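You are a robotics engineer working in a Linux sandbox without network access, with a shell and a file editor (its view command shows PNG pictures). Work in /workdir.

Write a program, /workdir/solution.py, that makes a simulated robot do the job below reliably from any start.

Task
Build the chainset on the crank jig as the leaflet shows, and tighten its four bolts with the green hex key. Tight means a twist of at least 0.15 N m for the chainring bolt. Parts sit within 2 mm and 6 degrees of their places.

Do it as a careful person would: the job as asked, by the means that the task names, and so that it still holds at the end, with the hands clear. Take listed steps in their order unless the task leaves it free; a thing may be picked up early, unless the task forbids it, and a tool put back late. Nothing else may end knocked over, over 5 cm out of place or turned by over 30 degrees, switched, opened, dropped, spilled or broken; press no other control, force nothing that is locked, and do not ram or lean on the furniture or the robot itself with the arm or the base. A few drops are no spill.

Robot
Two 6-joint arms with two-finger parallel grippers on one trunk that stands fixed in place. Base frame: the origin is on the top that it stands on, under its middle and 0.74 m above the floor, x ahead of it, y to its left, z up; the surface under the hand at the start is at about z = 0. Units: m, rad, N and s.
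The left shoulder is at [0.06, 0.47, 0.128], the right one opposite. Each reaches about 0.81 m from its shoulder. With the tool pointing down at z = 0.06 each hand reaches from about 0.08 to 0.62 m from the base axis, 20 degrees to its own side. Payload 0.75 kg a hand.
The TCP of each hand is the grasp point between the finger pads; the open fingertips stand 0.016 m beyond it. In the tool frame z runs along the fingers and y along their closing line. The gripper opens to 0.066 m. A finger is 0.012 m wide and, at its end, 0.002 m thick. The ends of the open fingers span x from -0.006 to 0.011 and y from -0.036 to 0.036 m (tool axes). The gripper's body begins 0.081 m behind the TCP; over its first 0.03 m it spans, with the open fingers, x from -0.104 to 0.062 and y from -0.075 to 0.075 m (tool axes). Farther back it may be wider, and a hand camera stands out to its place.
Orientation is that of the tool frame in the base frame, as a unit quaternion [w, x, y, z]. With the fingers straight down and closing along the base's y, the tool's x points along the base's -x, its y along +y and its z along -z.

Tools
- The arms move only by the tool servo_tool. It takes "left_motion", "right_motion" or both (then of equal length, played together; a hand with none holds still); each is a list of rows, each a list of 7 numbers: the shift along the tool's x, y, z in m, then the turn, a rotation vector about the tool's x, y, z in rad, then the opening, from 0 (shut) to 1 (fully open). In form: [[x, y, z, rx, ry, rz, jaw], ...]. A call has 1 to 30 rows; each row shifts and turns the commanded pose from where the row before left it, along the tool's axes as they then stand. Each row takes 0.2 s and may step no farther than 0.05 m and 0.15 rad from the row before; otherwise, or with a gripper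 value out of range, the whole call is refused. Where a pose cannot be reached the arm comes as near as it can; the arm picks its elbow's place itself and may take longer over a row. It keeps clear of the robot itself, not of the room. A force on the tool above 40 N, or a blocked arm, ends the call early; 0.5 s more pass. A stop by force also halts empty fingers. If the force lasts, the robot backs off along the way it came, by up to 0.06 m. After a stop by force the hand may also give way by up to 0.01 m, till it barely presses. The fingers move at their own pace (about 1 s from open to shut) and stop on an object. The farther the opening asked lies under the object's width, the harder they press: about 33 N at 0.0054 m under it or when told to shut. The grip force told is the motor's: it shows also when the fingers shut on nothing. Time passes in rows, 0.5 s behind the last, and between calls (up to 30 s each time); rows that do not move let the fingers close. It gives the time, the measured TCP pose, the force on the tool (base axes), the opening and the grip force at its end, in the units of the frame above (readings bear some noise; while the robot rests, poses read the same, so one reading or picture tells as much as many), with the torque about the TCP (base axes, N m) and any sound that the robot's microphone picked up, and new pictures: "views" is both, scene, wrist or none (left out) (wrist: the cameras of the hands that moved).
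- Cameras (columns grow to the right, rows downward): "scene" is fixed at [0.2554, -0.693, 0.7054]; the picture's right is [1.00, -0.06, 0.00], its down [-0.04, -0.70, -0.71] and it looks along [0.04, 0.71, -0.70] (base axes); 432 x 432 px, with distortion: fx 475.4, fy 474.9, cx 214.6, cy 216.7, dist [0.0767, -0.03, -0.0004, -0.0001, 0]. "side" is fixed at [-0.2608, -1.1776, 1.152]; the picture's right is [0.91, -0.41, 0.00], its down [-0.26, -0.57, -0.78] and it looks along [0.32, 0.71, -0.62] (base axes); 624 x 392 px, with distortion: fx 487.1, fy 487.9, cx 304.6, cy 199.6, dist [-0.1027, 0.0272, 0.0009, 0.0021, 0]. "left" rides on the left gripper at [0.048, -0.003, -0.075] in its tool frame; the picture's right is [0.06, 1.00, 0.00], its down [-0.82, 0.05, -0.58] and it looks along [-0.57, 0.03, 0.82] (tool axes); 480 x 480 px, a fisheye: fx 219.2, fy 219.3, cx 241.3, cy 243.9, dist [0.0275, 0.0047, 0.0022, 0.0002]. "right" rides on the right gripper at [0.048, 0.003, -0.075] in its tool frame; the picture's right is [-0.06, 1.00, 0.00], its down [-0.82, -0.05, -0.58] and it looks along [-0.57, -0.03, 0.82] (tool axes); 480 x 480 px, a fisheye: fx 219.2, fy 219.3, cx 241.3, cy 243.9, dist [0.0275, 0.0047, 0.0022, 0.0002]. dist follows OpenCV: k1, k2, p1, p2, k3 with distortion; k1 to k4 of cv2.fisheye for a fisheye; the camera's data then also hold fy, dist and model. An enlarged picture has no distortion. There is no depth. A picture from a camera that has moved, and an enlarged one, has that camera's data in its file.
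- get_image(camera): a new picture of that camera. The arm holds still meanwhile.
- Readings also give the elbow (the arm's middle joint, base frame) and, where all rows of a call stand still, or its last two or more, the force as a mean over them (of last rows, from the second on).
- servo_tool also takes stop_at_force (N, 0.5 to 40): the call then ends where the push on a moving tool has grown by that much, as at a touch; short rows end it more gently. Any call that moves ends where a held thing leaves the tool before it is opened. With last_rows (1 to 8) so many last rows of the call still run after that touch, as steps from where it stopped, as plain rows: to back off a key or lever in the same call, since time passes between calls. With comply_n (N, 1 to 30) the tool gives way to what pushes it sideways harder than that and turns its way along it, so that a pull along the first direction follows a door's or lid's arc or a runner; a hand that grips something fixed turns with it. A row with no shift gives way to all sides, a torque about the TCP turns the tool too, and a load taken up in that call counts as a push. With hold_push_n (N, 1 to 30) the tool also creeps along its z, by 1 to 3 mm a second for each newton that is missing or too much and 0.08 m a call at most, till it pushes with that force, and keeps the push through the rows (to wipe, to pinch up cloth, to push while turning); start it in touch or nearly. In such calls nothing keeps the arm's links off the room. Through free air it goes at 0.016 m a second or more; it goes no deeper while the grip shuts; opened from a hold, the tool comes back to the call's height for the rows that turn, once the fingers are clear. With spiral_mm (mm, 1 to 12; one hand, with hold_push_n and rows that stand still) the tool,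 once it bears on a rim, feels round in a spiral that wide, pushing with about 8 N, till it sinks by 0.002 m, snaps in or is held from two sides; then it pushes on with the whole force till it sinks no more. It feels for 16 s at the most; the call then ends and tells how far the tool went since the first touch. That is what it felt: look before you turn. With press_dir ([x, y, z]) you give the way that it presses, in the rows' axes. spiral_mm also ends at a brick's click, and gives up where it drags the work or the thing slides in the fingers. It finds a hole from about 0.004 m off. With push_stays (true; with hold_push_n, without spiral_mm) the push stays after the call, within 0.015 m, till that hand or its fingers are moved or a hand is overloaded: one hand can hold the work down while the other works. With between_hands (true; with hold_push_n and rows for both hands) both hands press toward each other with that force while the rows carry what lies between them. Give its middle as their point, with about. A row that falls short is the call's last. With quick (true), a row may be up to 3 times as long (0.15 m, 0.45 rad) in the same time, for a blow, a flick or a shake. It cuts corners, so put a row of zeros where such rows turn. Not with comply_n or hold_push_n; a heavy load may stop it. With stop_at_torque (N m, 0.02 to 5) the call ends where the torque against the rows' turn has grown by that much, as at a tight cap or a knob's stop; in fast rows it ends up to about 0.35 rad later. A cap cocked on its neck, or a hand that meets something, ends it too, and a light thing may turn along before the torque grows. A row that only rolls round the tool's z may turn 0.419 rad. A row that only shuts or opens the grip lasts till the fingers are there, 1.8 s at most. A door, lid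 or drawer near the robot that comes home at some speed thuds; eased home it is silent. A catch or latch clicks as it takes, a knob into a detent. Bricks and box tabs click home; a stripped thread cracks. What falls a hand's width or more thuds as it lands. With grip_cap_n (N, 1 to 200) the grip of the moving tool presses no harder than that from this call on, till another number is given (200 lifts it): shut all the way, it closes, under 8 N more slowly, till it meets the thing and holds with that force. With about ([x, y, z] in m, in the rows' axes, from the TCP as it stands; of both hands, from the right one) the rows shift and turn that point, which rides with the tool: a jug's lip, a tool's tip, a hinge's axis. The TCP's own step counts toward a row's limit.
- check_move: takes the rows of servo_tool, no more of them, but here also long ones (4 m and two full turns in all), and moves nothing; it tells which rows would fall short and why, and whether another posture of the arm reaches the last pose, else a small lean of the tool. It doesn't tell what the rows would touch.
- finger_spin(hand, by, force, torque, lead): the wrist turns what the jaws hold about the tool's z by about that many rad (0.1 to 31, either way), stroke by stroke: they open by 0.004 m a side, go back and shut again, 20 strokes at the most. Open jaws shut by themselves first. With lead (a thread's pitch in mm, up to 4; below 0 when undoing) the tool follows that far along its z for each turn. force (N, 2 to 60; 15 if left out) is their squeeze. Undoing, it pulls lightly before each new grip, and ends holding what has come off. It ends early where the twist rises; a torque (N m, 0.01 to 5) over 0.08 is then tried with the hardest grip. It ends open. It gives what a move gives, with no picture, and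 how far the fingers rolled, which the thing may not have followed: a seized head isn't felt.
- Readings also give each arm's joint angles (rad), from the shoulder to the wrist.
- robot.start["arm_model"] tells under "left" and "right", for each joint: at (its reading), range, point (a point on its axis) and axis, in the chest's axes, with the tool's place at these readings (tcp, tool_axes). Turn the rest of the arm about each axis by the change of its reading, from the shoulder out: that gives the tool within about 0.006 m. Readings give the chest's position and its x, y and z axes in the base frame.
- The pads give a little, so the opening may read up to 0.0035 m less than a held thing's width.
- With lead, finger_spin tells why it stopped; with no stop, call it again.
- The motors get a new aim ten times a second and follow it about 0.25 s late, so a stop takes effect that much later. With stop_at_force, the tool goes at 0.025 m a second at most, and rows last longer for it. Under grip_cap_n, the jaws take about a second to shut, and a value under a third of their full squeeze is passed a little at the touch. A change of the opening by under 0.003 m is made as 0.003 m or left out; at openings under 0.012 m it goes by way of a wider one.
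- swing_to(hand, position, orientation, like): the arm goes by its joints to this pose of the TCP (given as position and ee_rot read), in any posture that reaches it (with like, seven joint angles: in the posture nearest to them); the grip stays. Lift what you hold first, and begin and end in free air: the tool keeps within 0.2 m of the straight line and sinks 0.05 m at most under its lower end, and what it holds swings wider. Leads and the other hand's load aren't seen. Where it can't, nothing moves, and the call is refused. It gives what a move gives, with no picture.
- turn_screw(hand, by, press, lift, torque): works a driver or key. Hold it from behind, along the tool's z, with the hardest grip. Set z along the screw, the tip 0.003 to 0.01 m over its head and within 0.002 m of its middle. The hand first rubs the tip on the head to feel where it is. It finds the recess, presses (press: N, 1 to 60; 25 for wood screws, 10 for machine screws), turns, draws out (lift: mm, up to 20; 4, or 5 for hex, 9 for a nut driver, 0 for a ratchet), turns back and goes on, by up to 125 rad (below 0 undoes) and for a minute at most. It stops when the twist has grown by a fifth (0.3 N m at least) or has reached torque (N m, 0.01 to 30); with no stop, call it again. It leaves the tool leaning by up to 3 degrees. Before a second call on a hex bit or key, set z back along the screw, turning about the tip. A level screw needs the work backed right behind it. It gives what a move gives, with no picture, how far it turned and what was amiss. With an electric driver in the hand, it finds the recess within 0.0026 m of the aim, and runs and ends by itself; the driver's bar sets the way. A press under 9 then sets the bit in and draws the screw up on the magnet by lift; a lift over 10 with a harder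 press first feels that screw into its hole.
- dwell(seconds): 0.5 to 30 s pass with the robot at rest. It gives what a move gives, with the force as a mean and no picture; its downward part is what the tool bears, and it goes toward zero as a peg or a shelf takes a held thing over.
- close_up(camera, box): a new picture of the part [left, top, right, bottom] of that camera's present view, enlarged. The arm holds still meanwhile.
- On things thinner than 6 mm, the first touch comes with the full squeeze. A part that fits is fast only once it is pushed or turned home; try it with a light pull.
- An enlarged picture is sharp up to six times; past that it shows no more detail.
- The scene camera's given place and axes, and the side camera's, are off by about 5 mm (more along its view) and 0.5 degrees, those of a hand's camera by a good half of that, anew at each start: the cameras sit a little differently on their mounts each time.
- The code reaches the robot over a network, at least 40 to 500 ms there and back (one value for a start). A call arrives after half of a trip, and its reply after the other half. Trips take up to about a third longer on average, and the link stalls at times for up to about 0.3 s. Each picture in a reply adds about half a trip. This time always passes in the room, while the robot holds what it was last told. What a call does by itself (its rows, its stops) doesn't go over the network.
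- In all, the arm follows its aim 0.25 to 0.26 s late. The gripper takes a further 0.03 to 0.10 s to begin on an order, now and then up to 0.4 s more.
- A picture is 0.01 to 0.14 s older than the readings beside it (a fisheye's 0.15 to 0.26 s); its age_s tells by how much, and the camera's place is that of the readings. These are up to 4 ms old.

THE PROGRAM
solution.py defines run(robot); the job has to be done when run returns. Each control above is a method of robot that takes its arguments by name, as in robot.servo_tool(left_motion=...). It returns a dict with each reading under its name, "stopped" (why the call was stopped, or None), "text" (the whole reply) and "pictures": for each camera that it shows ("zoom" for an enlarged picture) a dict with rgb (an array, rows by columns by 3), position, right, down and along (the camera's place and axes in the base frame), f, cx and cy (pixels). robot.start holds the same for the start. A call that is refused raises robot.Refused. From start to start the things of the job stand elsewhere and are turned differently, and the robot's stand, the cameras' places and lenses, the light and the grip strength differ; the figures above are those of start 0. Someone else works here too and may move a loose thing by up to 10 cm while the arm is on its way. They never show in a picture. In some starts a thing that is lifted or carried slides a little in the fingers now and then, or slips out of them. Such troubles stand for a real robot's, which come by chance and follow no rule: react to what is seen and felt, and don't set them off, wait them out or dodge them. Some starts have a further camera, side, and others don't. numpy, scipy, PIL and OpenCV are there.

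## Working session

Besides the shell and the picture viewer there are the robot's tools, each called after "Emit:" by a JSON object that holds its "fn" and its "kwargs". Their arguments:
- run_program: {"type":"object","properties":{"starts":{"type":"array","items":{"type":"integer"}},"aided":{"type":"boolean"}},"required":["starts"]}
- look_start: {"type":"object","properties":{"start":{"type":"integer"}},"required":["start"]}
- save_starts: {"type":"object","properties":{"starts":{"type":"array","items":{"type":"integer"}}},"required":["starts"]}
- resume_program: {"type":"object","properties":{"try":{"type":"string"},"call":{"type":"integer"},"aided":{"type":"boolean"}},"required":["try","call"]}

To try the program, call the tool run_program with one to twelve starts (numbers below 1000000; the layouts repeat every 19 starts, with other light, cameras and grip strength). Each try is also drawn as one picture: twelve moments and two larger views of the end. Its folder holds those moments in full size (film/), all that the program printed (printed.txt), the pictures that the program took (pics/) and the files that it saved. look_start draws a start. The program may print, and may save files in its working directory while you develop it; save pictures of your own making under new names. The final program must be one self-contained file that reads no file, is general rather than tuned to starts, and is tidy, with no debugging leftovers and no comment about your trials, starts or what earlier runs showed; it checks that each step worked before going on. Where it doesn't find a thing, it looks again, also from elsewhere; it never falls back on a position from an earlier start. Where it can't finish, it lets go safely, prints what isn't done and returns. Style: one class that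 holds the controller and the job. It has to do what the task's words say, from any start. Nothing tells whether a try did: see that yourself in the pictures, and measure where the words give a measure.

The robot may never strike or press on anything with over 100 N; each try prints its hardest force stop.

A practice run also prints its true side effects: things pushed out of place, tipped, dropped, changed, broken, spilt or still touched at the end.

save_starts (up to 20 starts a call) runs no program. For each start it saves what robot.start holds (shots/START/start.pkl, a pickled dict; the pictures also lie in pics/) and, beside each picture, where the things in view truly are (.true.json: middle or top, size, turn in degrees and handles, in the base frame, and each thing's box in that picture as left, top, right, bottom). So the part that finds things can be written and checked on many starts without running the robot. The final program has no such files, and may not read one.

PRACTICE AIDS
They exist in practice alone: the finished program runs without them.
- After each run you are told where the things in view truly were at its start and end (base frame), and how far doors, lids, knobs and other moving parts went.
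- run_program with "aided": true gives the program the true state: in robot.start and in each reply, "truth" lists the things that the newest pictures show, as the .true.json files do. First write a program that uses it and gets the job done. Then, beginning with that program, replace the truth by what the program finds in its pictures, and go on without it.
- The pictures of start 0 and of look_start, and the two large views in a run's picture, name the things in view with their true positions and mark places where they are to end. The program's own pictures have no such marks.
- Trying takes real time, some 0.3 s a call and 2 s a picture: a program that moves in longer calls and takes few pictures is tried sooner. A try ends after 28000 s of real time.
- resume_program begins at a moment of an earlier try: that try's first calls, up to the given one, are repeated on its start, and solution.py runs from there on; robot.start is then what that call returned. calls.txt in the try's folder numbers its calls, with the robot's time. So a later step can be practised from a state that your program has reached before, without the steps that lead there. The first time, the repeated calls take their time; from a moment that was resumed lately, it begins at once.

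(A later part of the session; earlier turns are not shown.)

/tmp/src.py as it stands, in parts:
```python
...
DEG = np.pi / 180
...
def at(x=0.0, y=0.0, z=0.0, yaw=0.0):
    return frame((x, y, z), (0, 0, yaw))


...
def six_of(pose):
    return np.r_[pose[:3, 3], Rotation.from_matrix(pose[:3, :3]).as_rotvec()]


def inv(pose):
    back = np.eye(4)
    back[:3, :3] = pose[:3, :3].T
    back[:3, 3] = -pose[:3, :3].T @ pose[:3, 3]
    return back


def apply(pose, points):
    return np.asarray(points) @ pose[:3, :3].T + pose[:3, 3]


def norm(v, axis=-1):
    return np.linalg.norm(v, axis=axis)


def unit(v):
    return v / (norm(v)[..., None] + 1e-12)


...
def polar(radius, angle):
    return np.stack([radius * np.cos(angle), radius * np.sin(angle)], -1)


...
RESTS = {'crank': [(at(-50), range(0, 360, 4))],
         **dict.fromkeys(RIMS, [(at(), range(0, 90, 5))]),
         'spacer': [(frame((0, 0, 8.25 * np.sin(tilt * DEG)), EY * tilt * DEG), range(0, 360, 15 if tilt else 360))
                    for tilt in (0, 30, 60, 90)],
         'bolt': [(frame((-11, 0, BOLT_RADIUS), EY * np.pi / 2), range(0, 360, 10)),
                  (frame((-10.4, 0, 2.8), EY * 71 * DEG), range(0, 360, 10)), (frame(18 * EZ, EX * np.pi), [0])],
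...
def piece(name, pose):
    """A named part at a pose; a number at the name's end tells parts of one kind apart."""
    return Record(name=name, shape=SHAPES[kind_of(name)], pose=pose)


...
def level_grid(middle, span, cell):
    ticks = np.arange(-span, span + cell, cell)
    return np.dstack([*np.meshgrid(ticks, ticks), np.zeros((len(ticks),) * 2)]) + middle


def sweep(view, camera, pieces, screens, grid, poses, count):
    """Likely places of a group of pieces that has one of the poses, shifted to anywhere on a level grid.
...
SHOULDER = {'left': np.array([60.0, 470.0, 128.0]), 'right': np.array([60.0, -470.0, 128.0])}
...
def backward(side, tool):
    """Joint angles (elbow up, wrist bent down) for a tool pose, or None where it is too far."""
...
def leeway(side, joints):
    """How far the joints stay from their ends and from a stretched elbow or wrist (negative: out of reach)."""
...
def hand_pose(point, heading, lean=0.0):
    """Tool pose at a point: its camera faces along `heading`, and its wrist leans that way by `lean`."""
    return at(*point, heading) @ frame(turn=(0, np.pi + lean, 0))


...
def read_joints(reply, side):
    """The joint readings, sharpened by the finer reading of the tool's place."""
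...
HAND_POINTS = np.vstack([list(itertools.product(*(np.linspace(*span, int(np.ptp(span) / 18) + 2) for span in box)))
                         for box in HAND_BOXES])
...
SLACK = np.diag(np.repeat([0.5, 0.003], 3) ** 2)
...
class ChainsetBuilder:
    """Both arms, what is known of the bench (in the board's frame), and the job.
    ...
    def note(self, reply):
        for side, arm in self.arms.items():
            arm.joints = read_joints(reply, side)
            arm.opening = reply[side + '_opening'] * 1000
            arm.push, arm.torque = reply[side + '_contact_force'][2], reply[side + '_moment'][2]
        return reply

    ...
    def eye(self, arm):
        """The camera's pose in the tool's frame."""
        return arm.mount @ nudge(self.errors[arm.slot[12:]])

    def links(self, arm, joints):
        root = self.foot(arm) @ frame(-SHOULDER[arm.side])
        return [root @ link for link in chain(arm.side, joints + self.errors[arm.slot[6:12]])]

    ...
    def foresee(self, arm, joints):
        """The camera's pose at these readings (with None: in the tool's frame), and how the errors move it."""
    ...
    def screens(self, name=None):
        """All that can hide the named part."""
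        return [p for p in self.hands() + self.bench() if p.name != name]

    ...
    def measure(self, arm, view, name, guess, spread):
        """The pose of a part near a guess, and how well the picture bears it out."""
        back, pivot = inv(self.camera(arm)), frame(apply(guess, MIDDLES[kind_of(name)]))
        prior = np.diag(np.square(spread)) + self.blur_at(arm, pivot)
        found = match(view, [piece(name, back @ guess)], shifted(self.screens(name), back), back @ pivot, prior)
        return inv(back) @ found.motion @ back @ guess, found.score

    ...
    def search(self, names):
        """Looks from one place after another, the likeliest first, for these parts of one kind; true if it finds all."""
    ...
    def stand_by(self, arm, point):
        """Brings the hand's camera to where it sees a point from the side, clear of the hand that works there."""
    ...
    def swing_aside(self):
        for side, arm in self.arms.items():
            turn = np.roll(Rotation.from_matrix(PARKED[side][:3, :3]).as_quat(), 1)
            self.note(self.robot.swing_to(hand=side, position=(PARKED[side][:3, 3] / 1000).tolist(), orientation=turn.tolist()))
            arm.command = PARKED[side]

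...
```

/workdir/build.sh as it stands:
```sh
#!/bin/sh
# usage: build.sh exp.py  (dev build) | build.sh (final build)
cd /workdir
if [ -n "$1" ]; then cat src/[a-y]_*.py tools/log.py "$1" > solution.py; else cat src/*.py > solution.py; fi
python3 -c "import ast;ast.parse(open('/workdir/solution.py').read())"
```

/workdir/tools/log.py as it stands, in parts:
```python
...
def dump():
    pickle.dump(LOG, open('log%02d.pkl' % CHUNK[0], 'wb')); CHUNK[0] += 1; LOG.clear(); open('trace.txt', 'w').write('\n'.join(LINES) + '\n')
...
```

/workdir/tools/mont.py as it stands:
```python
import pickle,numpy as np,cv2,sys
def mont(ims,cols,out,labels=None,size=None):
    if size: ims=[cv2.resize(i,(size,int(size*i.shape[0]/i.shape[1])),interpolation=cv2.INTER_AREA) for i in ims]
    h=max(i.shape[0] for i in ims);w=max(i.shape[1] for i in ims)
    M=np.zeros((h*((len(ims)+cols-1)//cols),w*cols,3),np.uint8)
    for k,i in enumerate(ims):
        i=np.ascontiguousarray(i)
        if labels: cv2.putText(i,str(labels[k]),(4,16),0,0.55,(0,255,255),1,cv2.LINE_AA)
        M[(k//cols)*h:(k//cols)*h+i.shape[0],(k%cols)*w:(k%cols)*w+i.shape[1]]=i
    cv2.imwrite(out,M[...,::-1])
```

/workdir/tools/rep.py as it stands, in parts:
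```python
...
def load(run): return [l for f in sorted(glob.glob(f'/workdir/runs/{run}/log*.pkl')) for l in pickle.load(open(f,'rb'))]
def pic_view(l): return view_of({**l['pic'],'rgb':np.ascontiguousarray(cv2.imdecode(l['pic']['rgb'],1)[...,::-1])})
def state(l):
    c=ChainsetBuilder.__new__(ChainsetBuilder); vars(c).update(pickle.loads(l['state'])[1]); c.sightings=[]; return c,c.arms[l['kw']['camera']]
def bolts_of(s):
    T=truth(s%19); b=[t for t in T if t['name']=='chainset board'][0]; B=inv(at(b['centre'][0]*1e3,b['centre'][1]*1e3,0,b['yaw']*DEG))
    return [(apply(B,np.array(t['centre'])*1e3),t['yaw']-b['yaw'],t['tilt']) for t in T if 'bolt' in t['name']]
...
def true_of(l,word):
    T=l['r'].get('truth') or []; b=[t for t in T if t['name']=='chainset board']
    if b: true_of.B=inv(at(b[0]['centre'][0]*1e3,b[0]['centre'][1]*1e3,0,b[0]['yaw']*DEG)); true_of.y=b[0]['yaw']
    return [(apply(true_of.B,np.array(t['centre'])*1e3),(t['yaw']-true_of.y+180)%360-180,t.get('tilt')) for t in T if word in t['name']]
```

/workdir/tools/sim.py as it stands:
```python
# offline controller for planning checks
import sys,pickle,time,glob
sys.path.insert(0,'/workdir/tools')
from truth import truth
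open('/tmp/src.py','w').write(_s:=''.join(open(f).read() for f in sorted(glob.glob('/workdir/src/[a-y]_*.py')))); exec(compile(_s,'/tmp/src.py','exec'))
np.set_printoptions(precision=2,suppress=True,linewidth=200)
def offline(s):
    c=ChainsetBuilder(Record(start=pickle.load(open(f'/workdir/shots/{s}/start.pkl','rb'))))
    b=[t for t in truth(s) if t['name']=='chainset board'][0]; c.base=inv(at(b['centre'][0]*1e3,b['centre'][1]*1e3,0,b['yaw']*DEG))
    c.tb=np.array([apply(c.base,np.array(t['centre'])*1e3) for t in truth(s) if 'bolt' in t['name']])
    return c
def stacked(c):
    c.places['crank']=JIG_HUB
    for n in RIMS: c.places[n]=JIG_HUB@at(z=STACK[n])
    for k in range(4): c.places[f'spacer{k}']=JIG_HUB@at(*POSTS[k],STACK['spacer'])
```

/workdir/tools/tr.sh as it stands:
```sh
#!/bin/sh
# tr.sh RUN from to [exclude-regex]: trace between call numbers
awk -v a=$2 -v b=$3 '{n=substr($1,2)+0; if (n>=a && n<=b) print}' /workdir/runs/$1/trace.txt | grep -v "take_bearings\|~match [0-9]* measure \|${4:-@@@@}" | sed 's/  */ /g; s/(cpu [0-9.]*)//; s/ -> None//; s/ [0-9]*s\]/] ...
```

View /workdir/pics/ov.png

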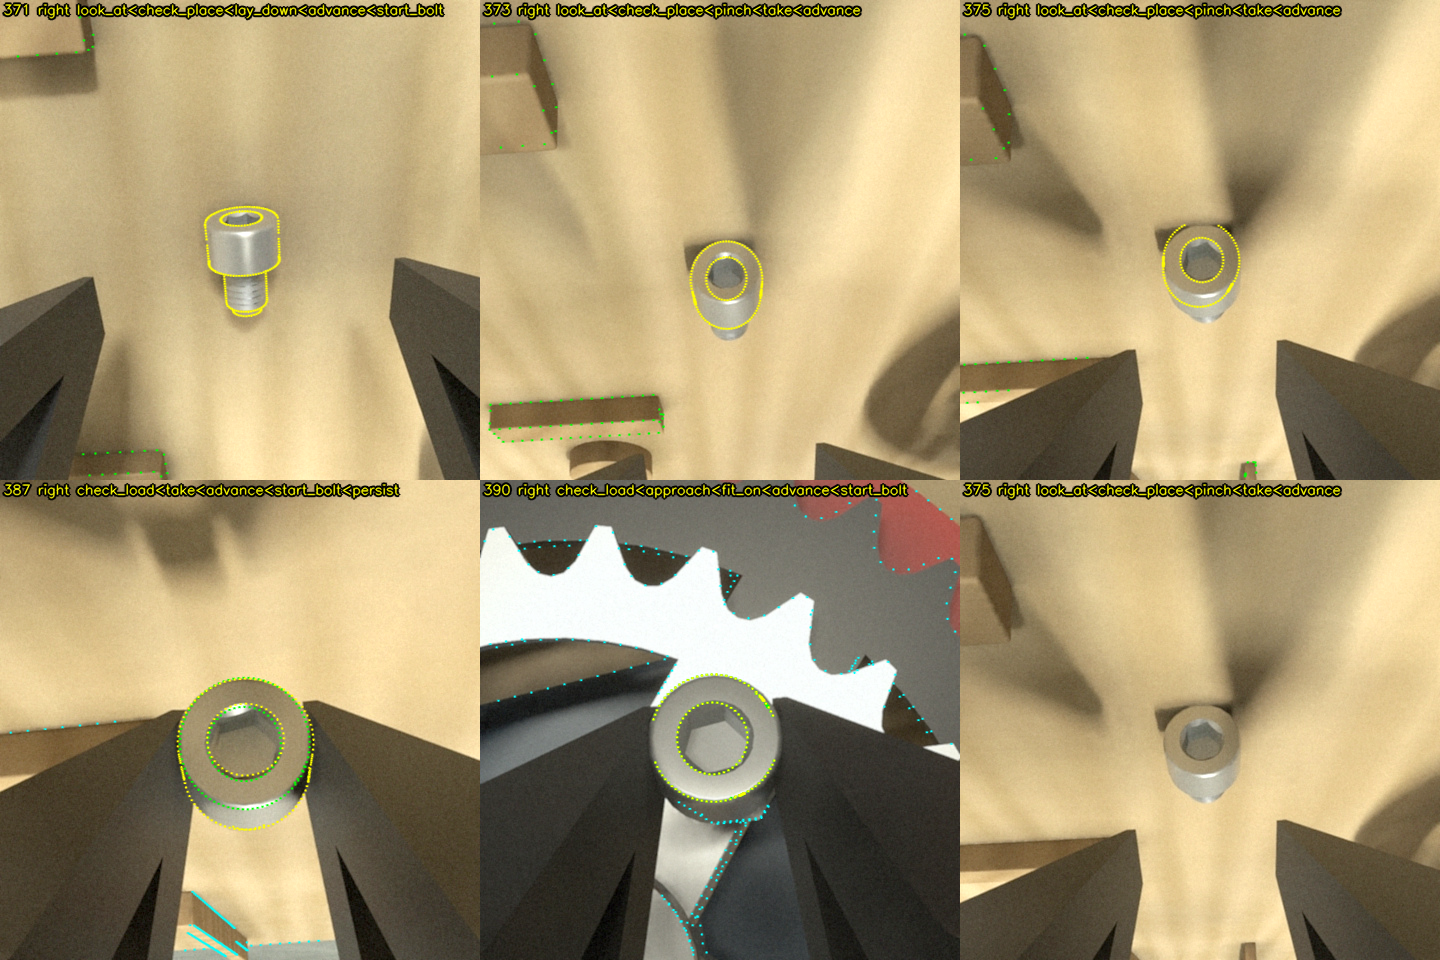

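```bash
cd /workdir; export OMP_NUM_THREADS=1; for s in 4 9 10 11 13; do echo "== $s"; grep -B6 "MISHAP bolt" runs/026_start$s/trace.txt | grep ">take\|identify\|MISHAP" | cut -c1-150; done; echo; echo "identify tilts in pinch:"; cat runs/02[56]_*/trace.txt | grep " identify" | grep " 7.50 \| 1.75 " | sed 's/.* t\([0-9]*\)\..*/\1/' | sort -n | uniq -c | tr '\n' ' '; python3 - <<'E'
exec(open('/workdir/tools/rep.py').read())
import collections
print(collections.Counter(t for s in range(19) for p,y,t in bolts_of(s)))
L=load('026_start3')
for l in L:
    if l['n'] in (392,394,399) and l['kind']=='servo_tool': t=l['r']['text']; print([x for x in t.split('\n') if not x.startswith(('left_','right_','chest','clock'))])
E
```

```text
== 4
[244 474s]   identify right pic244 bolt0 [387.48 -48.08   9.68] 7.50 -> (<395.4 -40.4 6.7 y-138 t89.7> 0.64) (cpu 0.3)
[246 476s]   identify right pic246 bolt0 [387.21 -47.8    6.79] 1.75 -> (<378.9 -54.4 1.1 y40 t66.2> 0.53) (cpu 0.3)
[246 476s]   MISHAP bolt0 has moved in take
[249 482s]  >take pick(right bolt0 cost 0.23 w13 gap5.0 tool<395.7 -40.4 16.1 y-140 t150.0>)
[252 492s]   identify right pic252 bolt0 [386.61 -47.95   5.55] 7.50 -> (<395.4 -40.0 6.7 y-138 t89.7> 0.60) (cpu 0.3)
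[252 492s]   MISHAP bolt0 has moved in take
== 9
[254 515s]   identify right pic254 bolt0 [ 277.96 -182.79    6.52] 7.50 -> (<293.2 -180.3 7.2 y-167 t88.6> 0.53) (cpu 0.3)
[254 515s]   MISHAP bolt0 has moved in take
== 10
[611 1071s]   identify right pic611 bolt1 [ 369.39 -242.27    8.54] 7.50 -> (<363.8 -241.1 15.9 y-0 t178.9> 0.36) (cpu 0.3)
[611 1071s]   MISHAP bolt1 has moved in take
== 11
[358 618s]   identify right pic358 bolt2 [ 218.06 -152.19   18.16] 7.50 -> (<225.0 -161.6 18.5 y126 t89.0> 0.59) (cpu 0.7)
[360 621s]   identify right pic360 bolt2 [ 218.55 -152.73   18.72] 1.75 -> (<210.6 -143.7 12.8 y-49 t67.9> 0.53) (cpu 0.3)
[360 621s]   MISHAP bolt2 has moved in take
[363 626s]  >take pick(right bolt2 cost 0.98 w13 gap5.0 tool<224.5 -159.8 31.4 y-49 t135.0>)
[365 627s]   identify right pic365 bolt2 [ 217.27 -151.4    16.96] 7.50 -> (<224.3 -160.7 18.0 y126 t89.2> 0.62) (cpu 0.7)
[365 627s]   MISHAP bolt2 has moved in take
[563 992s]  >take pick(left bolt1 cost 0.87 w13 gap5.0 tool<93.3 -142.6 27.8 y172 t180.0>)
[566 1002s]   identify left pic566 bolt1 [  87.15 -141.75   17.27] 7.50 -> (<103.3 -146.6 19.0 y171 t89.1> 0.53) (cpu 0.3)
[566 1002s]   MISHAP bolt1 has moved in take
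== 13
[95 209s]  >take pick(left bolt1 cost 0.01 w13 gap5.0 tool<-71.1 -4.0 29.0 y-158 t180.0>)
[97 215s]   identify left pic97 bolt1 [-71.33  -4.09  18.38] 7.50 -> (<-58.1 1.0 29.9 y0 t179.6> 0.10) (cpu 0.4)
[97 215s]   MISHAP bolt1 is no longer where it was in take
[326 601s]   identify right pic326 bolt0 [ 278.78 -154.71   18.35] 7.50 -> (<295.4 -156.6 17.7 y172 t89.8> 0.48) (cpu 0.5)
[326 601s]   MISHAP bolt0 has moved in take

identify tilts in pinch:
      2 66       1 67       1 68       4 69      12 70       8 71       2 72       1 73       1 74       1 76       2 85       4 87      33 88     111 89      29 90       4 91       1 178      21 179       2 180 Counter({90: 60, 89: 13, 71: 2, 180: 1})
["left joints allow a turn about the tool's z of: [2.618, 0.0]", 'stops so far: 1, the hardest at 40 N', 'stopped in row 29 (left hand): the force on the tool passed its limit at 40 N (the readings are from after the stop) (hand on the other arm); the commanded pose is now the measured one']
['left hand out of reach, approached as far as the arm can: row 1 (row 1: the arm would meet the other arm; short by 0.019 m and 0.035 rad)', "left joints allow a turn about the tool's z of: [2.618, 0.0]", 'stops so far: 1, the hardest at 40 N']
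['left hand out of reach, approached as far as the arm can: row 1 (row 1: the arm would meet the other arm; short by 0.008 m and 0.017 rad)', "left joints allow a turn about the tool's z of: [2.618, 0.0]", 'stops so far: 1, the hardest at 40 N']
```

```bash
cd /workdir; export OMP_NUM_THREADS=1; cat > /tmp/ds.py <<'E'
exec(open('/workdir/tools/rep.py').read())
import re,os
out=[]
for run in sorted(glob.glob('runs/02[56]_*')):
    L=load(run[5:]); P={}
    for l in L:
        if l['kind']=='close_up': l['T']=true_of(l,'bolt'); P[l['n']]=l
    for line in open(run+'/trace.txt'):
        m=re.search(r'identify (\w+) pic(\d+) (bolt\d) \[(.*?)\] ([\d.]+) ->',line)
        if m:
            l=P[int(m[2])]; pt=np.array(m[4].split(),float); near=[t for t in l['T'] if norm(t[0]-pt)<22]
            tb=[x for x in L if x['kind']=='match' and x['n']==l['n'] and x['by'].startswith('take_bearings')]
            out.append(dict(run=run[5:],l={k:l[k] for k in ('pic','state','kw','n','by')},name=m[3],point=pt,span=float(m[5]),true=min(near,key=lambda t:norm(t[0]-pt)) if near else None,tb=tb[0]['m'] if tb else None))
print(len(out),sum(o['true'] is not None for o in out))
for k in range(0,len(out),150): pickle.dump(out[k:k+150],open('/tmp/ds%d.pkl'%(k//150),'wb'))
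E
python3 /tmp/ds.py; ls -la /tmp/ds*.pkl
```

```text
866 449
-rw-r--r-- 1 agent agent 13981100 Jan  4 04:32 /tmp/ds0.pkl
-rw-r--r-- 1 agent agent 13977226 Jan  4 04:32 /tmp/ds1.pkl
-rw-r--r-- 1 agent agent 14732355 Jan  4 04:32 /tmp/ds2.pkl
-rw-r--r-- 1 agent agent 11958471 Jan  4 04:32 /tmp/ds3.pkl
-rw-r--r-- 1 agent agent 13302701 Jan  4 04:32 /tmp/ds4.pkl
-rw-r--r-- 1 agent agent 10613109 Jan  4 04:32 /tmp/ds5.pkl
```

```bash
cd /workdir; export OMP_NUM_THREADS=1; cat > /tmp/dsl.py <<'E'
exec(open('/workdir/tools/rep.py').read())
DS=[o for f in sorted(glob.glob('/tmp/ds?.pkl')) for o in pickle.load(open(f,'rb'))]
def setup(o):
    c,arm=state(o['l']); v=pic_view(o['l']); m=o['tb']
    if m:
        camera=c.camera(arm); sl=c.foresee(arm,arm.joints)[1]; arm.blur=2*(sl@c.error_cov@sl.T+SLACK)
        if m['score']>=.3 and m['count']>=40:
            arm.trim=inv(c.links(arm,arm.joints)[-1])@camera@inv(m['motion'])@inv(c.eye(arm)); arm.blur=np.linalg.inv(np.linalg.inv(4*m['cov'])+np.linalg.inv(arm.blur))
    return c,arm,v
def err(o,pose):
    p,y,t=o['true']; ax=np.r_[polar(np.sin(t*DEG),(y+90)*DEG),np.cos(t*DEG)]
    return np.arccos(np.clip(ax@pose[:3,2],-1,1))/DEG
E
cat > /tmp/d2.py <<'E'
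exec(open('/tmp/dsl.py').read())
part=int(sys.argv[1]); R={}
_m=match
def match(*a): match.last=_m(*a); return match.last
for i,o in enumerate(DS):
    if o['true'] is None or i%2!=part: continue
    c,arm,v=setup(o); name,point,span=o['name'],o['point'],o['span']; camera=c.camera(arm); level=12 if o['true'][0][2]>13 else 0; cell=.4
    ray=camera[:3,3]-point; grid=level_grid(point+ray*(level+5-point[2])/ray[2],span+30*cell,cell); C=[]
    for k,(rest,yaws) in enumerate(RESTS['bolt']):
        S=[s for yaw in np.array_split(list(yaws),4 if k<2 else 1) for s in sweep(v,camera,[piece(name,np.eye(4))],c.screens(name),grid,[at(z=level,yaw=y*DEG)@rest for y in yaw],1)]
        for s,p in sorted(S,key=lambda s:-s[0])[:2]:
            q,f=c.measure(arm,v,name,p,(0.4,0.4,0.2,0.02,0.02,0.06)); C.append(dict(k=k,s=s,f=f,n=match.last.count,st=match.last.strain,p=p,q=q,e=err(o,q),e0=err(o,p)))
    R[i]=C
pickle.dump(R,open(f'/tmp/cand{part}.pkl','wb'))
E
time (python3 /tmp/d2.py 0 & python3 /tmp/d2.py 1; wait)
cat > /tmp/d3.py <<'E'
exec(open('/tmp/dsl.py').read())
R={**pickle.load(open('/tmp/cand0.pkl','rb')),**pickle.load(open('/tmp/cand1.pkl','rb'))}
R={i:C for i,C in R.items() if C}
print(len(R),'has good',sum(min(c['e'] for c in C)<12 for C in R.values()))
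def ev(tag,f):
    b={i:max(C,key=f) for i,C in R.items() if min(c['e'] for c in C)<12}
    print(tag,'wrong',sum(c['e']>12 for c in b.values()),'of which true 71/180:',sum(c['e']>12 and abs(DS[i]['true'][2]-90)>9 for i,c in b.items()),'/',sum(abs(DS[i]['true'][2]-90)>9 for i in b),'flipped',sum(c['e']>40 for c in b.values()))
ev('sweep',lambda c:c['s']); ev('fit',lambda c:c['f']); ev('mean',lambda c:c['s']+c['f'])
for p in (.3,.5,.7,1): ev(f'mean n^{p}',lambda c:(c['s']+c['f'])*c['n']**p); ev(f'sweep n^{p}',lambda c:c['s']*c['n']**p)
for p in (0,.3,.5):
  for w in (.95,.9): ev(f'mean n^{p} w{w}',lambda c:(c['s']+c['f'])*c['n']**p*(w if c['k'] else 1)); ev(f'sweep n^{p} w{w}',lambda c:c['s']*c['n']**p*(w if c['k'] else 1))
E
python3 /tmp/d3.py
```

```text
449 has good 366
sweep wrong 162 of which true 71/180: 2 / 47 flipped 141
fit wrong 145 of which true 71/180: 1 / 47 flipped 145
mean wrong 139 of which true 71/180: 1 / 47 flipped 138
mean n^0.3 wrong 144 of which true 71/180: 1 / 47 flipped 138
sweep n^0.3 wrong 163 of which true 71/180: 2 / 47 flipped 141
mean n^0.5 wrong 148 of which true 71/180: 1 / 47 flipped 134
sweep n^0.5 wrong 173 of which true 71/180: 2 / 47 flipped 142
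mean n^0.7 wrong 158 of which true 71/180: 1 / 47 flipped 134
sweep n^0.7 wrong 178 of which true 71/180: 2 / 47 flipped 138
mean n^1 wrong 164 of which true 71/180: 1 / 47 flipped 129
sweep n^1 wrong 186 of which true 71/180: 2 / 47 flipped 140
mean n^0 w0.95 wrong 139 of which true 71/180: 1 / 47 flipped 138
sweep n^0 w0.95 wrong 151 of which true 71/180: 2 / 47 flipped 141
mean n^0 w0.9 wrong 140 of which true 71/180: 2 / 47 flipped 139
sweep n^0 w0.9 wrong 149 of which true 71/180: 2 / 47 flipped 142
mean n^0.3 w0.95 wrong 141 of which true 71/180: 1 / 47 flipped 137
sweep n^0.3 w0.95 wrong 155 of which true 71/180: 2 / 47 flipped 142
mean n^0.3 w0.9 wrong 138 of which true 71/180: 1 / 47 flipped 137
sweep n^0.3 w0.9 wrong 148 of which true 71/180: 2 / 47 flipped 142
mean n^0.5 w0.95 wrong 144 of which true 71/180: 1 / 47 flipped 133
sweep n^0.5 w0.95 wrong 166 of which true 71/180: 2 / 47 flipped 146
mean n^0.5 w0.9 wrong 138 of which true 71/180: 1 / 47 flipped 133
sweep n^0.5 w0.9 wrong 154 of which true 71/180: 2 / 47 flipped 147
real	2m57.074s
user	5m47.934s
sys	0m1.466s
```

```bash
cd /workdir; export OMP_NUM_THREADS=1; cat > /tmp/d3a.py <<'E'
exec(open('/tmp/dsl.py').read())
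R={**pickle.load(open('/tmp/cand0.pkl','rb')),**pickle.load(open('/tmp/cand1.pkl','rb'))}
R={i:C for i,C in R.items() if C}
import collections
G=collections.defaultdict(list)
for i in R: G[(DS[i]['run'],*np.rint(DS[i]['true'][0][:2]/6))].append(i)
for key,I in G.items():
    t=DS[I[0]]['true'][2]; A=[max(R[i],key=lambda c:c['s']+c['f']) for i in I]; V=np.array([unit(c['q'][:2,2])*(c['k']<2) for c in A]); w=np.array([(c['s']+c['f'])**4 for c in A])
    near=(V@V.T>.9); j=np.argmax(near@w); d=unit((near[j]*w)@V); ax=np.r_[d*np.sin(t*DEG),np.cos(t*DEG)]
    for i in I:
        DS[i]['ax']=ax
        for c in R[i]: c['e']=np.arccos(np.clip(ax@c['q'][:3,2],-1,1))/DEG
E
(cat /tmp/d3a.py; sed -n '4,$p' /tmp/d3.py) > /tmp/d4.py; python3 /tmp/d4.py
```

```text
449 has good 449
sweep wrong 51 of which true 71/180: 1 / 72 flipped 21
fit wrong 28 of which true 71/180: 1 / 72 flipped 27
mean wrong 4 of which true 71/180: 0 / 72 flipped 3
mean n^0.3 wrong 18 of which true 71/180: 0 / 72 flipped 10
sweep n^0.3 wrong 57 of which true 71/180: 1 / 72 flipped 22
mean n^0.5 wrong 49 of which true 71/180: 0 / 72 flipped 24
sweep n^0.5 wrong 83 of which true 71/180: 1 / 72 flipped 30
mean n^0.7 wrong 77 of which true 71/180: 0 / 72 flipped 34
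sweep n^0.7 wrong 117 of which true 71/180: 1 / 72 flipped 42
mean n^1 wrong 108 of which true 71/180: 0 / 72 flipped 50
sweep n^1 wrong 150 of which true 71/180: 2 / 72 flipped 59
mean n^0 w0.95 wrong 4 of which true 71/180: 0 / 72 flipped 3
sweep n^0 w0.95 wrong 34 of which true 71/180: 1 / 72 flipped 19
mean n^0 w0.9 wrong 5 of which true 71/180: 1 / 72 flipped 4
sweep n^0 w0.9 wrong 30 of which true 71/180: 3 / 72 flipped 20
mean n^0.3 w0.95 wrong 14 of which true 71/180: 0 / 72 flipped 9
sweep n^0.3 w0.95 wrong 42 of which true 71/180: 1 / 72 flipped 23
mean n^0.3 w0.9 wrong 10 of which true 71/180: 0 / 72 flipped 9
sweep n^0.3 w0.9 wrong 31 of which true 71/180: 2 / 72 flipped 22
mean n^0.5 w0.95 wrong 38 of which true 71/180: 0 / 72 flipped 24
sweep n^0.5 w0.95 wrong 62 of which true 71/180: 1 / 72 flipped 32
mean n^0.5 w0.9 wrong 30 of which true 71/180: 0 / 72 flipped 24
sweep n^0.5 w0.9 wrong 40 of which true 71/180: 1 / 72 flipped 30
```

```bash
cd /workdir; export OMP_NUM_THREADS=1; cat > /tmp/q.py <<'E'
exec(open('/workdir/tools/rep.py').read())
L=load('026_start3')
c,arm=state([l for l in L if l['kind']=='close_up' and l['n']==390][0]); c.fumbles=[]; left,right=c.arms.values()
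r1,r2=[[l for l in L if l['kind']=='servo_tool' and l['n']==n][0]['r'] for n in (391,392)]
def parts(a,q):
    K=c.links(a,q); P=[k[:3,3] for k in K]
    return dict(upper=np.linspace(P[1],P[2],30),fore=np.linspace(P[2],P[3],30),hand=apply(K[-1],HAND_POINTS))
def rep(ql,qr):
    A,B=parts(left,ql),parts(right,qr); print({a+'-'+b:round(cdist(A[a],B[b]).min()) for a in A for b in B}, A['fore'][-1],B['fore'][-1])
    D=cdist(A['hand'],B['hand']); i,j=np.unravel_index(D.argmin(),D.shape); print('   ',HAND_POINTS[i],HAND_POINTS[j])
rep(read_joints(r2,'left'),read_joints(r2,'right')); rep(read_joints(r2,'left'),read_joints(r1,'right'))
c.note(r1); got=[]
c.steer=lambda a,p,**k: got.append(p)
c.stand_by(left,np.array([-61.9,-101.9,71])); p=got[0]; print(len(p),p[-1])
for q in p[-12::3]+p[-1:]: rep(q,right.joints)
E
python3 /tmp/q.py; ls runs/026_start3/film | tail -4
```

```text
{'upper-upper': 683, 'upper-fore': 440, 'upper-hand': 355, 'fore-upper': 413, 'fore-fore': 166, 'fore-hand': 118, 'hand-upper': 315, 'hand-fore': 67, 'hand-hand': 4} [-199.04 -100.62  298.43] [-56.84 -22.94 263.35]
    [-94.  24. -88.] [   0.     35.   -139.29]
{'upper-upper': 690, 'upper-fore': 461, 'upper-hand': 367, 'fore-upper': 419, 'fore-fore': 189, 'fore-hand': 130, 'hand-upper': 321, 'hand-fore': 73, 'hand-hand': 3} [-199.04 -100.62  298.43] [-42.58   3.4  274.32]
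    [-110.    8.  -88.] [ 24.    42.22 -92.  ]
27 [-1.95 -0.07  2.41  1.57  0.68  0.97]
{'upper-upper': 684, 'upper-fore': 457, 'upper-hand': 364, 'fore-upper': 413, 'fore-fore': 197, 'fore-hand': 129, 'hand-upper': 328, 'hand-fore': 71, 'hand-hand': 9} [-193.68 -122.63  285.7 ] [-42.58   3.4  274.32]
    [-46.  24. -88.] [  24.   76. -105.]
{'upper-upper': 683, 'upper-fore': 458, 'upper-hand': 365, 'fore-upper': 432, 'fore-fore': 259, 'fore-hand': 172, 'hand-upper': 313, 'hand-fore': 125, 'hand-hand': 33} [-208.59 -194.26  258.05] [-42.58   3.4  274.32]
    [ 50.  12. -63.] [  24.   76. -105.]
{'upper-upper': 683, 'upper-fore': 460, 'upper-hand': 365, 'fore-upper': 470, 'fore-fore': 318, 'fore-hand': 215, 'hand-upper': 336, 'hand-fore': 177, 'hand-hand': 69} [-235.86 -246.83  236.31] [-42.58   3.4  274.32]
    [ 63.   0. -63.] [ 63.   12.  -75.5]
{'upper-upper': 687, 'upper-fore': 464, 'upper-hand': 367, 'fore-upper': 506, 'fore-fore': 362, 'fore-hand': 254, 'hand-upper': 361, 'hand-fore': 238, 'hand-hand': 114} [-263.16 -279.27  225.14] [-42.58   3.4  274.32]
    [ 63. -12. -63.] [ 63.  12. -63.]
{'upper-upper': 685, 'upper-fore': 463, 'upper-hand': 367, 'fore-upper': 516, 'fore-fore': 373, 'fore-hand': 263, 'hand-upper': 372, 'hand-fore': 249, 'hand-hand': 126} [-270.64 -286.28  217.61] [-42.58   3.4  274.32]
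    [ 24. -76. -79.] [ 63.  12. -63.]
08_376s.png
09_464s.png
10_605s.png
11_716s.png
```

```bash
cd /workdir; export OMP_NUM_THREADS=1; cat > tools/sv.py <<'E'
# sv.py RUN [from to]: servo replies that fell short (or all in a range)
exec(open('/workdir/tools/rep.py').read())
L=load(sys.argv[1]); rng=list(map(int,sys.argv[2:])); k=0
for l in L:
    if l['kind']=='servo_tool' and (rng[0]<=l['n']<=rng[1] if rng else (l['r']['stopped'] or 'out of reach' in l['r']['text'])):
        r=l['r']; t=r['text']; h='left' if 'left joints allow' in t else 'right'; k+=1
        print(l['n'],l['by'][:44],[x[:260] for x in t.split('\n') if 'out of reach' in x or x.startswith('stopped')],h,r[h+'_contact_force'],read_joints(r,h),r[h+'_position'])
        if k>=3 and not rng: break
E
for s in 2 4 14; do python3 tools/sv.py 026_start$s; done; tools/tr.sh 026_start4 366 369 match | cut -c1-160;  tools/tr.sh 026_start4 652 657 match | cut -c1-160; tools/tr.sh 026_start14 523 527 match | cut -c1-160; tools/tr.sh 026_start2 484 493 match | cut -c1-160;  tools/tr.sh 026_start10 607 614 match | cut -c1-160
```

```text
489 play<steer<steer<slide<take<advance ['stopped in row 3 (right hand): the force on the tool passed its limit at 40 N (the readings are from after the stop); the commanded pose is now the measured one'] right [0.0, -0.4, 1.2] [ 0.87 -0.43  2.68 -0.02  0.89 -1.83] [0.1666, -0.35, 0.0367]
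368 play<steer<steer<slide<pinch<take ["right hand out of reach, approached as far as the arm can: row 1 (row 1: the arm would meet the robot's body; short by 0.003 m and 0.0 rad)"] right [0.3, 0.6, 2.5] [ 0.74 -0.34  2.69  0.84  0.55  1.77] [0.1858, -0.2506, 0.0491]
656 play<steer<steer<travel<take<fetch_key ["right hand out of reach, approached as far as the arm can: row 7 (row 7: the arm would meet the robot's body; short by 0.007 m and 0.0 rad)"] right [-0.8, 0.1, 1.9] [-0.7   0.27  2.58  1.23  1.72  1.79] [0.2957, -0.4244, 0.124]
660 play<steer<steer<travel<take<fetch_key ["right hand out of reach, approached as far as the arm can: row 2 (row 2: the arm would meet the robot's body; short by 0.007 m and 0.017 rad)"] right [1.2, -1.5, 1.9] [-0.77  0.28  2.52  1.17  1.75  1.79] [0.2979, -0.4474, 0.125]
526 play<steer<steer<travel<take<advance ["right hand out of reach, approached as far as the arm can: row 13 (row 13: the arm would meet the robot's body; short by 0.015 m and 0.017 rad)"] right [5.3, 1.3, -1.1] [ 0.22 -0.39  2.51  0.35  1.46  0.56] [0.1598, -0.3784, 0.0993]
530 play<steer<steer<travel<take<advance ["right hand out of reach, approached as far as the arm can: row 3 (row 3: the arm would meet the robot's body; short by 0.004 m and 0.0 rad)"] right [0.9, -0.5, 2.8] [ 0.23 -0.4   2.52  0.35  1.46  0.56] [0.1581, -0.3775, 0.1003]
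534 play<steer<steer<travel<take<advance ["right hand out of reach, approached as far as the arm can: row 3 (row 3: the arm would meet the robot's body; short by 0.019 m and 0.017 rad)"] right [1.1, 0.8, 3.8] [ 0.23 -0.39  2.52  0.35  1.44  0.55] [0.1601, -0.3763, 0.0971]
[367] measure right pic367 bolt2 <223.3 -151.7 18.5 y0 t90.0> (0.40 0.40 0.20 0.02 0.02 0.06) -> (<223.4 -151.8 18.7 y-2 t90.3> 0.43) 
[367] identify right pic367 bolt2 [ 232.94 -152.28 18.47] 1.75 -> (<223.4 -151.8 18.7 y-2 t90.3> 0.55) 
[368] MISHAP the right arm did not finish a move in take
[368] >recover
[652] =start_bolt True
[652] CHECKPOINT 17 tightening bolt0
[652] >tighten bolt0
[652] plan key ((<345.0 -10.0 12.0 y0 t0.0> 0)) -> pick(right key cost 0.89 w19 gap5.0 tool<355.3 -41.1 105.5 y170 t90.0>) 
[652] >take pick(right key cost 0.89 w19 gap5.0 tool<355.3 -41.1 105.5 y170 t90.0>)
[654] travel left <-409.0 -13.3 220.4 y-86 t179.8> 
[656] MISHAP the right arm did not finish a move in travel
[656] >recover
[523] =start_bolt True
[523] CHECKPOINT 16 starting bolt1
[523] >start_bolt bolt1
[523] plan bolt1 ((<-61.9 -48.1 69.0 y0 t0.0> 0) ..36) 4 
[523] plan bolt1 ((<-61.9 -48.1 69.0 y0 t0.0> 0) ..972) -> pick(right bolt1 cost 1.35 w13 gap2.5 tool<392.3 -203.4 15.7 y-110 t150.0>) 
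[523] >take pick(right bolt1 cost 1.35 w13 gap2.5 tool<392.3 -203.4 15.7 y-110 t150.0>)
[525] travel left <-376.7 39.6 219.7 y-91 t179.9> 
[526] MISHAP the right arm did not finish a move in travel
[526] >recover
[487] settle right False 4 [-1.94 1.23 5.18]
[487] sink right 0 [-1.68 1.08 5.87] F (-11.40 -14.90 29.70)
[488] jaw right 0 -> 14.30 F 20.10
[489] HALT servo_tool stopped in row 3 (right hand): the force on the tool passed its limit at 40 N (the readings are from after the stop); the commanded pose i
[489] MISHAP the right arm did not finish a move in take
[489] >recover
[492] >start_bolt bolt3
[492] >lay_down right ((<148.4 22.9 18.5 y140 t90.0> 0.23) ..936)
[492] >approach right ((<148.4 22.9 18.5 y140 t90.0> 0.23) ..936) (0 1 2.50) 14
[493] travel right <140.0 6.9 49.4 y-30 t174.1> 
[608] travel left <-355.9 56.4 220.5 y-87 t179.8> 
[610] travel right <364.1 -249.6 61.8 y54 t165.0> 
[611] measure right pic611 bolt1 <365.5 -240.5 18.0 y0 t180.0> (0.40 0.40 0.20 0.02 0.02 0.06) -> (<363.8 -241.1 15.9 y-0 t178.9> 0.27) 
[611] identify right pic611 bolt1 [ 369.39 -242.27 8.54] 7.50 -> (<363.8 -241.1 15.9 y-0 t178.9> 0.36) 
[611] MISHAP bolt1 has moved in take
[611] >recover
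[614] >start_bolt bolt1
[614] plan bolt1 ((<-61.9 -48.1 69.0 y0 t0.0> 0) ..36) 4 
[614] plan bolt1 ((<-61.9 -48.1 69.0 y0 t0.0> 0) ..972) 
[614] >take None
[614] MISHAP no hand can take the part where it lies in take
[614] >recover
```

```bash
cd /workdir; export OMP_NUM_THREADS=1; tools/tr.sh 026_start2 476 483 'match|measure' | cut -c1-160; python3 tools/sv.py 026_start2 482 491 | cut -c1-200; python3 tools/ov.py 026_start2 479 481; cp pics/ov.png /tmp/a.png;  python3 tools/ov.py 026_start10 611 611r; python3 -c "
import cv2,numpy as np
a=cv2.imread('/tmp/a.png');b=cv2.imread('pics/ov.png');c=[cv2.resize(cv2.imread(f),(480,480)) for f in ('runs/026_start10/film/'+sorted(__import__('os').listdir('runs/026_start10/film'))[-1],'runs/026_start14/film/'+sorted(__import__('os').listdir('runs/026_start14/film'))[-1])]
cv2.imwrite('pics/ov.png',np.vstack([np.hstack([a[:480,:960],c[0]]),np.hstack([b[:480,:960],c[1]])]))"; ls runs/026_start10/pics | head -5
```

```text
[477] travel left <-418.1 30.4 219.5 y-85 t179.9> 
[479] travel right <331.5 -122.0 72.1 y71 t180.0> 
[480] measure right pic480 bolt3 <324.0 -116.3 18.5 y-20 t90.0> (0.40 0.40 0.20 0.02 0.02 0.06) -> (<323.9 -116.2 18.2 y-19 t90.1> 0.49) 
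[480] identify right pic480 bolt3 [ 334.46 -119.62 18.65] 7.50 -> (<323.9 -116.2 18.2 y-19 t90.1> 0.54) 
[482] measure right pic482 bolt3 <324.1 -115.8 18.5 y-20 t90.0> (0.40 0.40 0.20 0.02 0.02 0.06) -> (<324.1 -116.1 17.9 y-18 t88.7> 0.51) 
[482] identify right pic482 bolt3 [ 334.35 -119.72 18.13] 1.75 -> (<324.1 -116.1 17.9 y-18 t88.7> 0.52) 
483 play<steer<steer<slide<pinch<take [] right [-4.1, -5.8, 19.4] [ 0.86 -0.42  2.68 -0.02  0.91 -1.83] [0.1648, -0.352, 0.0359]
484 play<steer<steer<settle<pinch<take [] right [-5.1, -7.4, 20.8] [ 0.86 -0.44  2.7  -0.02  0.89 -1.83] [0.1649, -0.3519, 0.0354]
485 play<steer<steer<settle<pinch<take [] right [-10.1, -11.5, 19.8] [ 0.86 -0.44  2.7  -0.02  0.89 -1.83] [0.165, -0.3516, 0.0355]
486 play<steer<steer<settle<pinch<take [] right [-13.0, -13.8, 29.7] [ 0.86 -0.44  2.69 -0.01  0.89 -1.85] [0.1651, -0.3514, 0.0354]
487 play<steer<steer<settle<pinch<take [] right [-11.4, -14.9, 29.7] [ 0.86 -0.44  2.69 -0.02  0.89 -1.84] [0.1652, -0.3514, 0.0354]
488 play<set_jaw<pinch<take<advance<start_bolt [] right [-5.1, -5.3, 17.2] [ 0.86 -0.43  2.69 -0.02  0.88 -1.84] [0.1663, -0.3499, 0.034]
489 play<steer<steer<slide<take<advance ['stopped in row 3 (right hand): the force on the tool passed its limit at 40 N (the readings are from after the stop); the commanded pose is now the measured o
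490 play<recover<persist<persist<build<body [] left [1.3, 0.0, 1.9] [-0.23 -0.1   1.72 -0.07  1.48 -0.23] [0.3837, 0.3789, 0.2192]
491 play<recover<persist<persist<build<body [] right [-2.0, -2.7, 5.5] [ 0.86 -0.43  2.68 -0.02  0.89 -1.84] [0.1667, -0.3503, 0.0367]
000_left.json
000_left.png
000_right.json
000_right.png
000_scene.jsonTraceback (most recent call last):
  File "/workdir/tools/ov.py", line 20, in <module>
    ims=[show(L,int(n.rstrip('r')),sc,n.endswith('r')) for n in ns]
         ~~~~^^^^^^^^^^^^^^^^^^^^^^^^^^^^^^^^^^^^^^^^^
  File "/workdir/tools/ov.py", line 10, in show
    l=[l for l in L if l['kind']=='close_up' and l['n']==n][0]; v=pic_view(l); side=l['kw']['camera']
      ~~~~~~~~~~~~~~~~~~~~~~~~~~~~~~~~~~~~~~~~~~~~~~~~~~~~~^^^
IndexError: list index out of range
```

View /workdir/pics/ov.png

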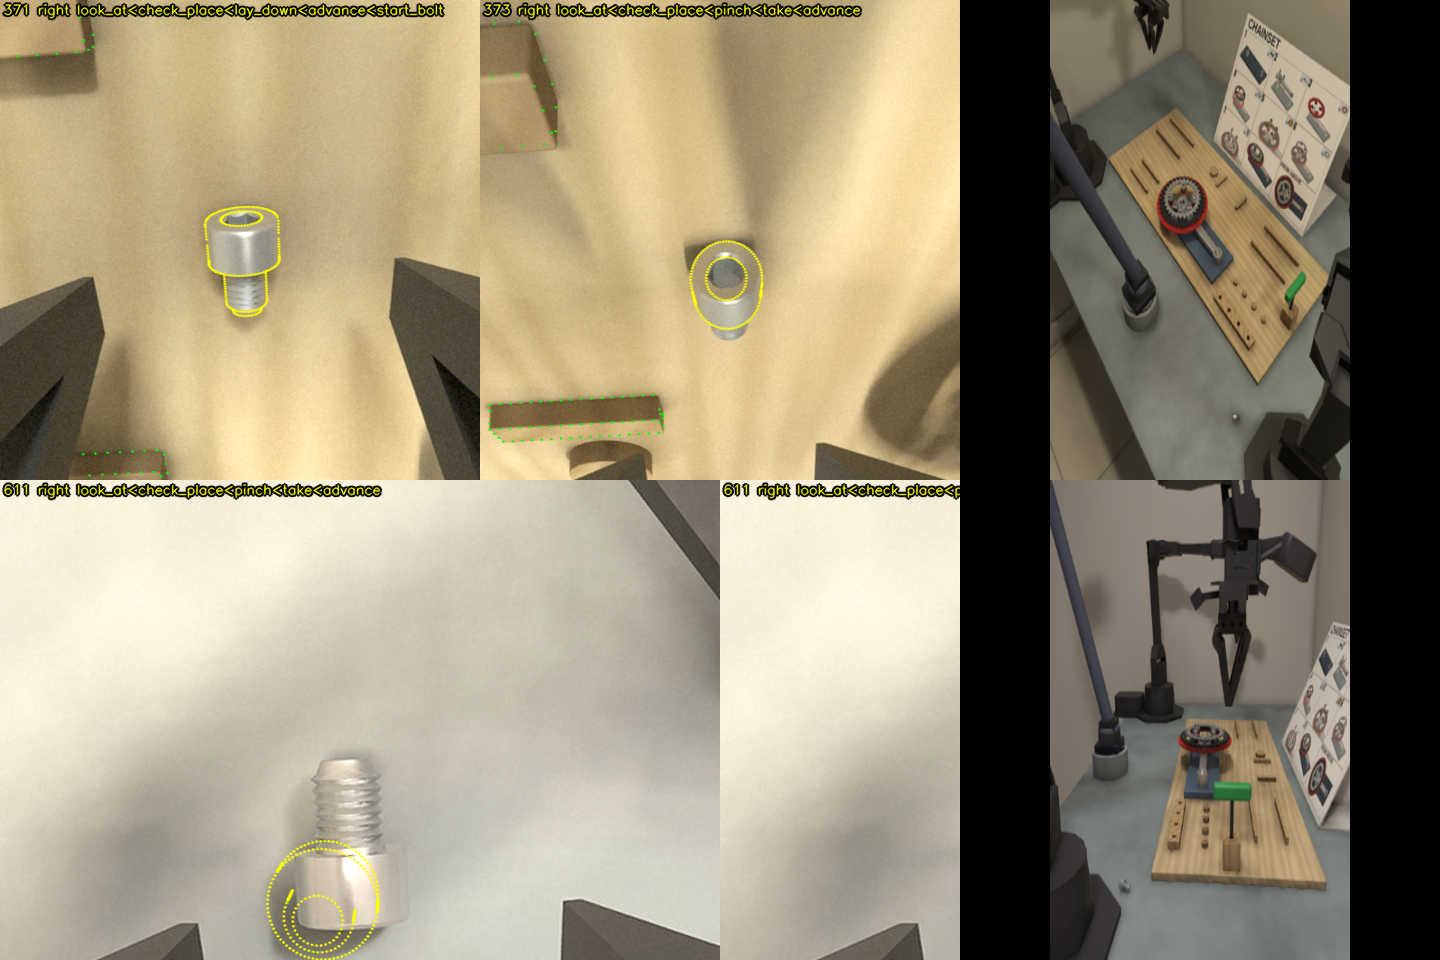

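```bash
cd /workdir; cat > exp.py <<'E'
def body(robot):
    c = ChainsetBuilder(robot); c.swing_aside(); rng = np.random.default_rng(int(robot.start['left_position'][0] * 1e4)); out = []
    arm = c.arms['right']
    while len(out) < 900:
        az = rng.uniform(-1.0, 1.9); key = rng.random() < 0.25
        r = rng.uniform(200, 360) if key else rng.uniform(105, 250)
        p = np.r_[SHOULDER['right'][:2] + polar(r, az), rng.uniform(95, 160) if key else rng.choice([rng.uniform(15, 80), rng.uniform(15, 260)])]
        tool = hand_pose(p, rng.uniform(-np.pi, np.pi), np.pi / 2) @ at(yaw=rng.choice([-1, 1]) * np.pi / 2) if key else hand_pose(p, rng.uniform(-np.pi, np.pi), rng.uniform(-0.8, 0.65))
        q = backward('right', tool)
        if leeway('right', q) < 0.05: continue
        step = six_of(inv(arm.command) @ tool)
        try: r = robot.robot.check_move(right_motion=[(step * np.repeat([0.001, 1], 3)).tolist() + [0.4]])
        except robot.Refused as e: print(e); break
        out.append((tool, q, r['text']))
    pickle.dump(out, open('probe.pkl', 'wb')); print(list(r))
    for o in out[:5]: print(o[2][:400])
E
./build.sh exp.py
```

```text
(no output)
```

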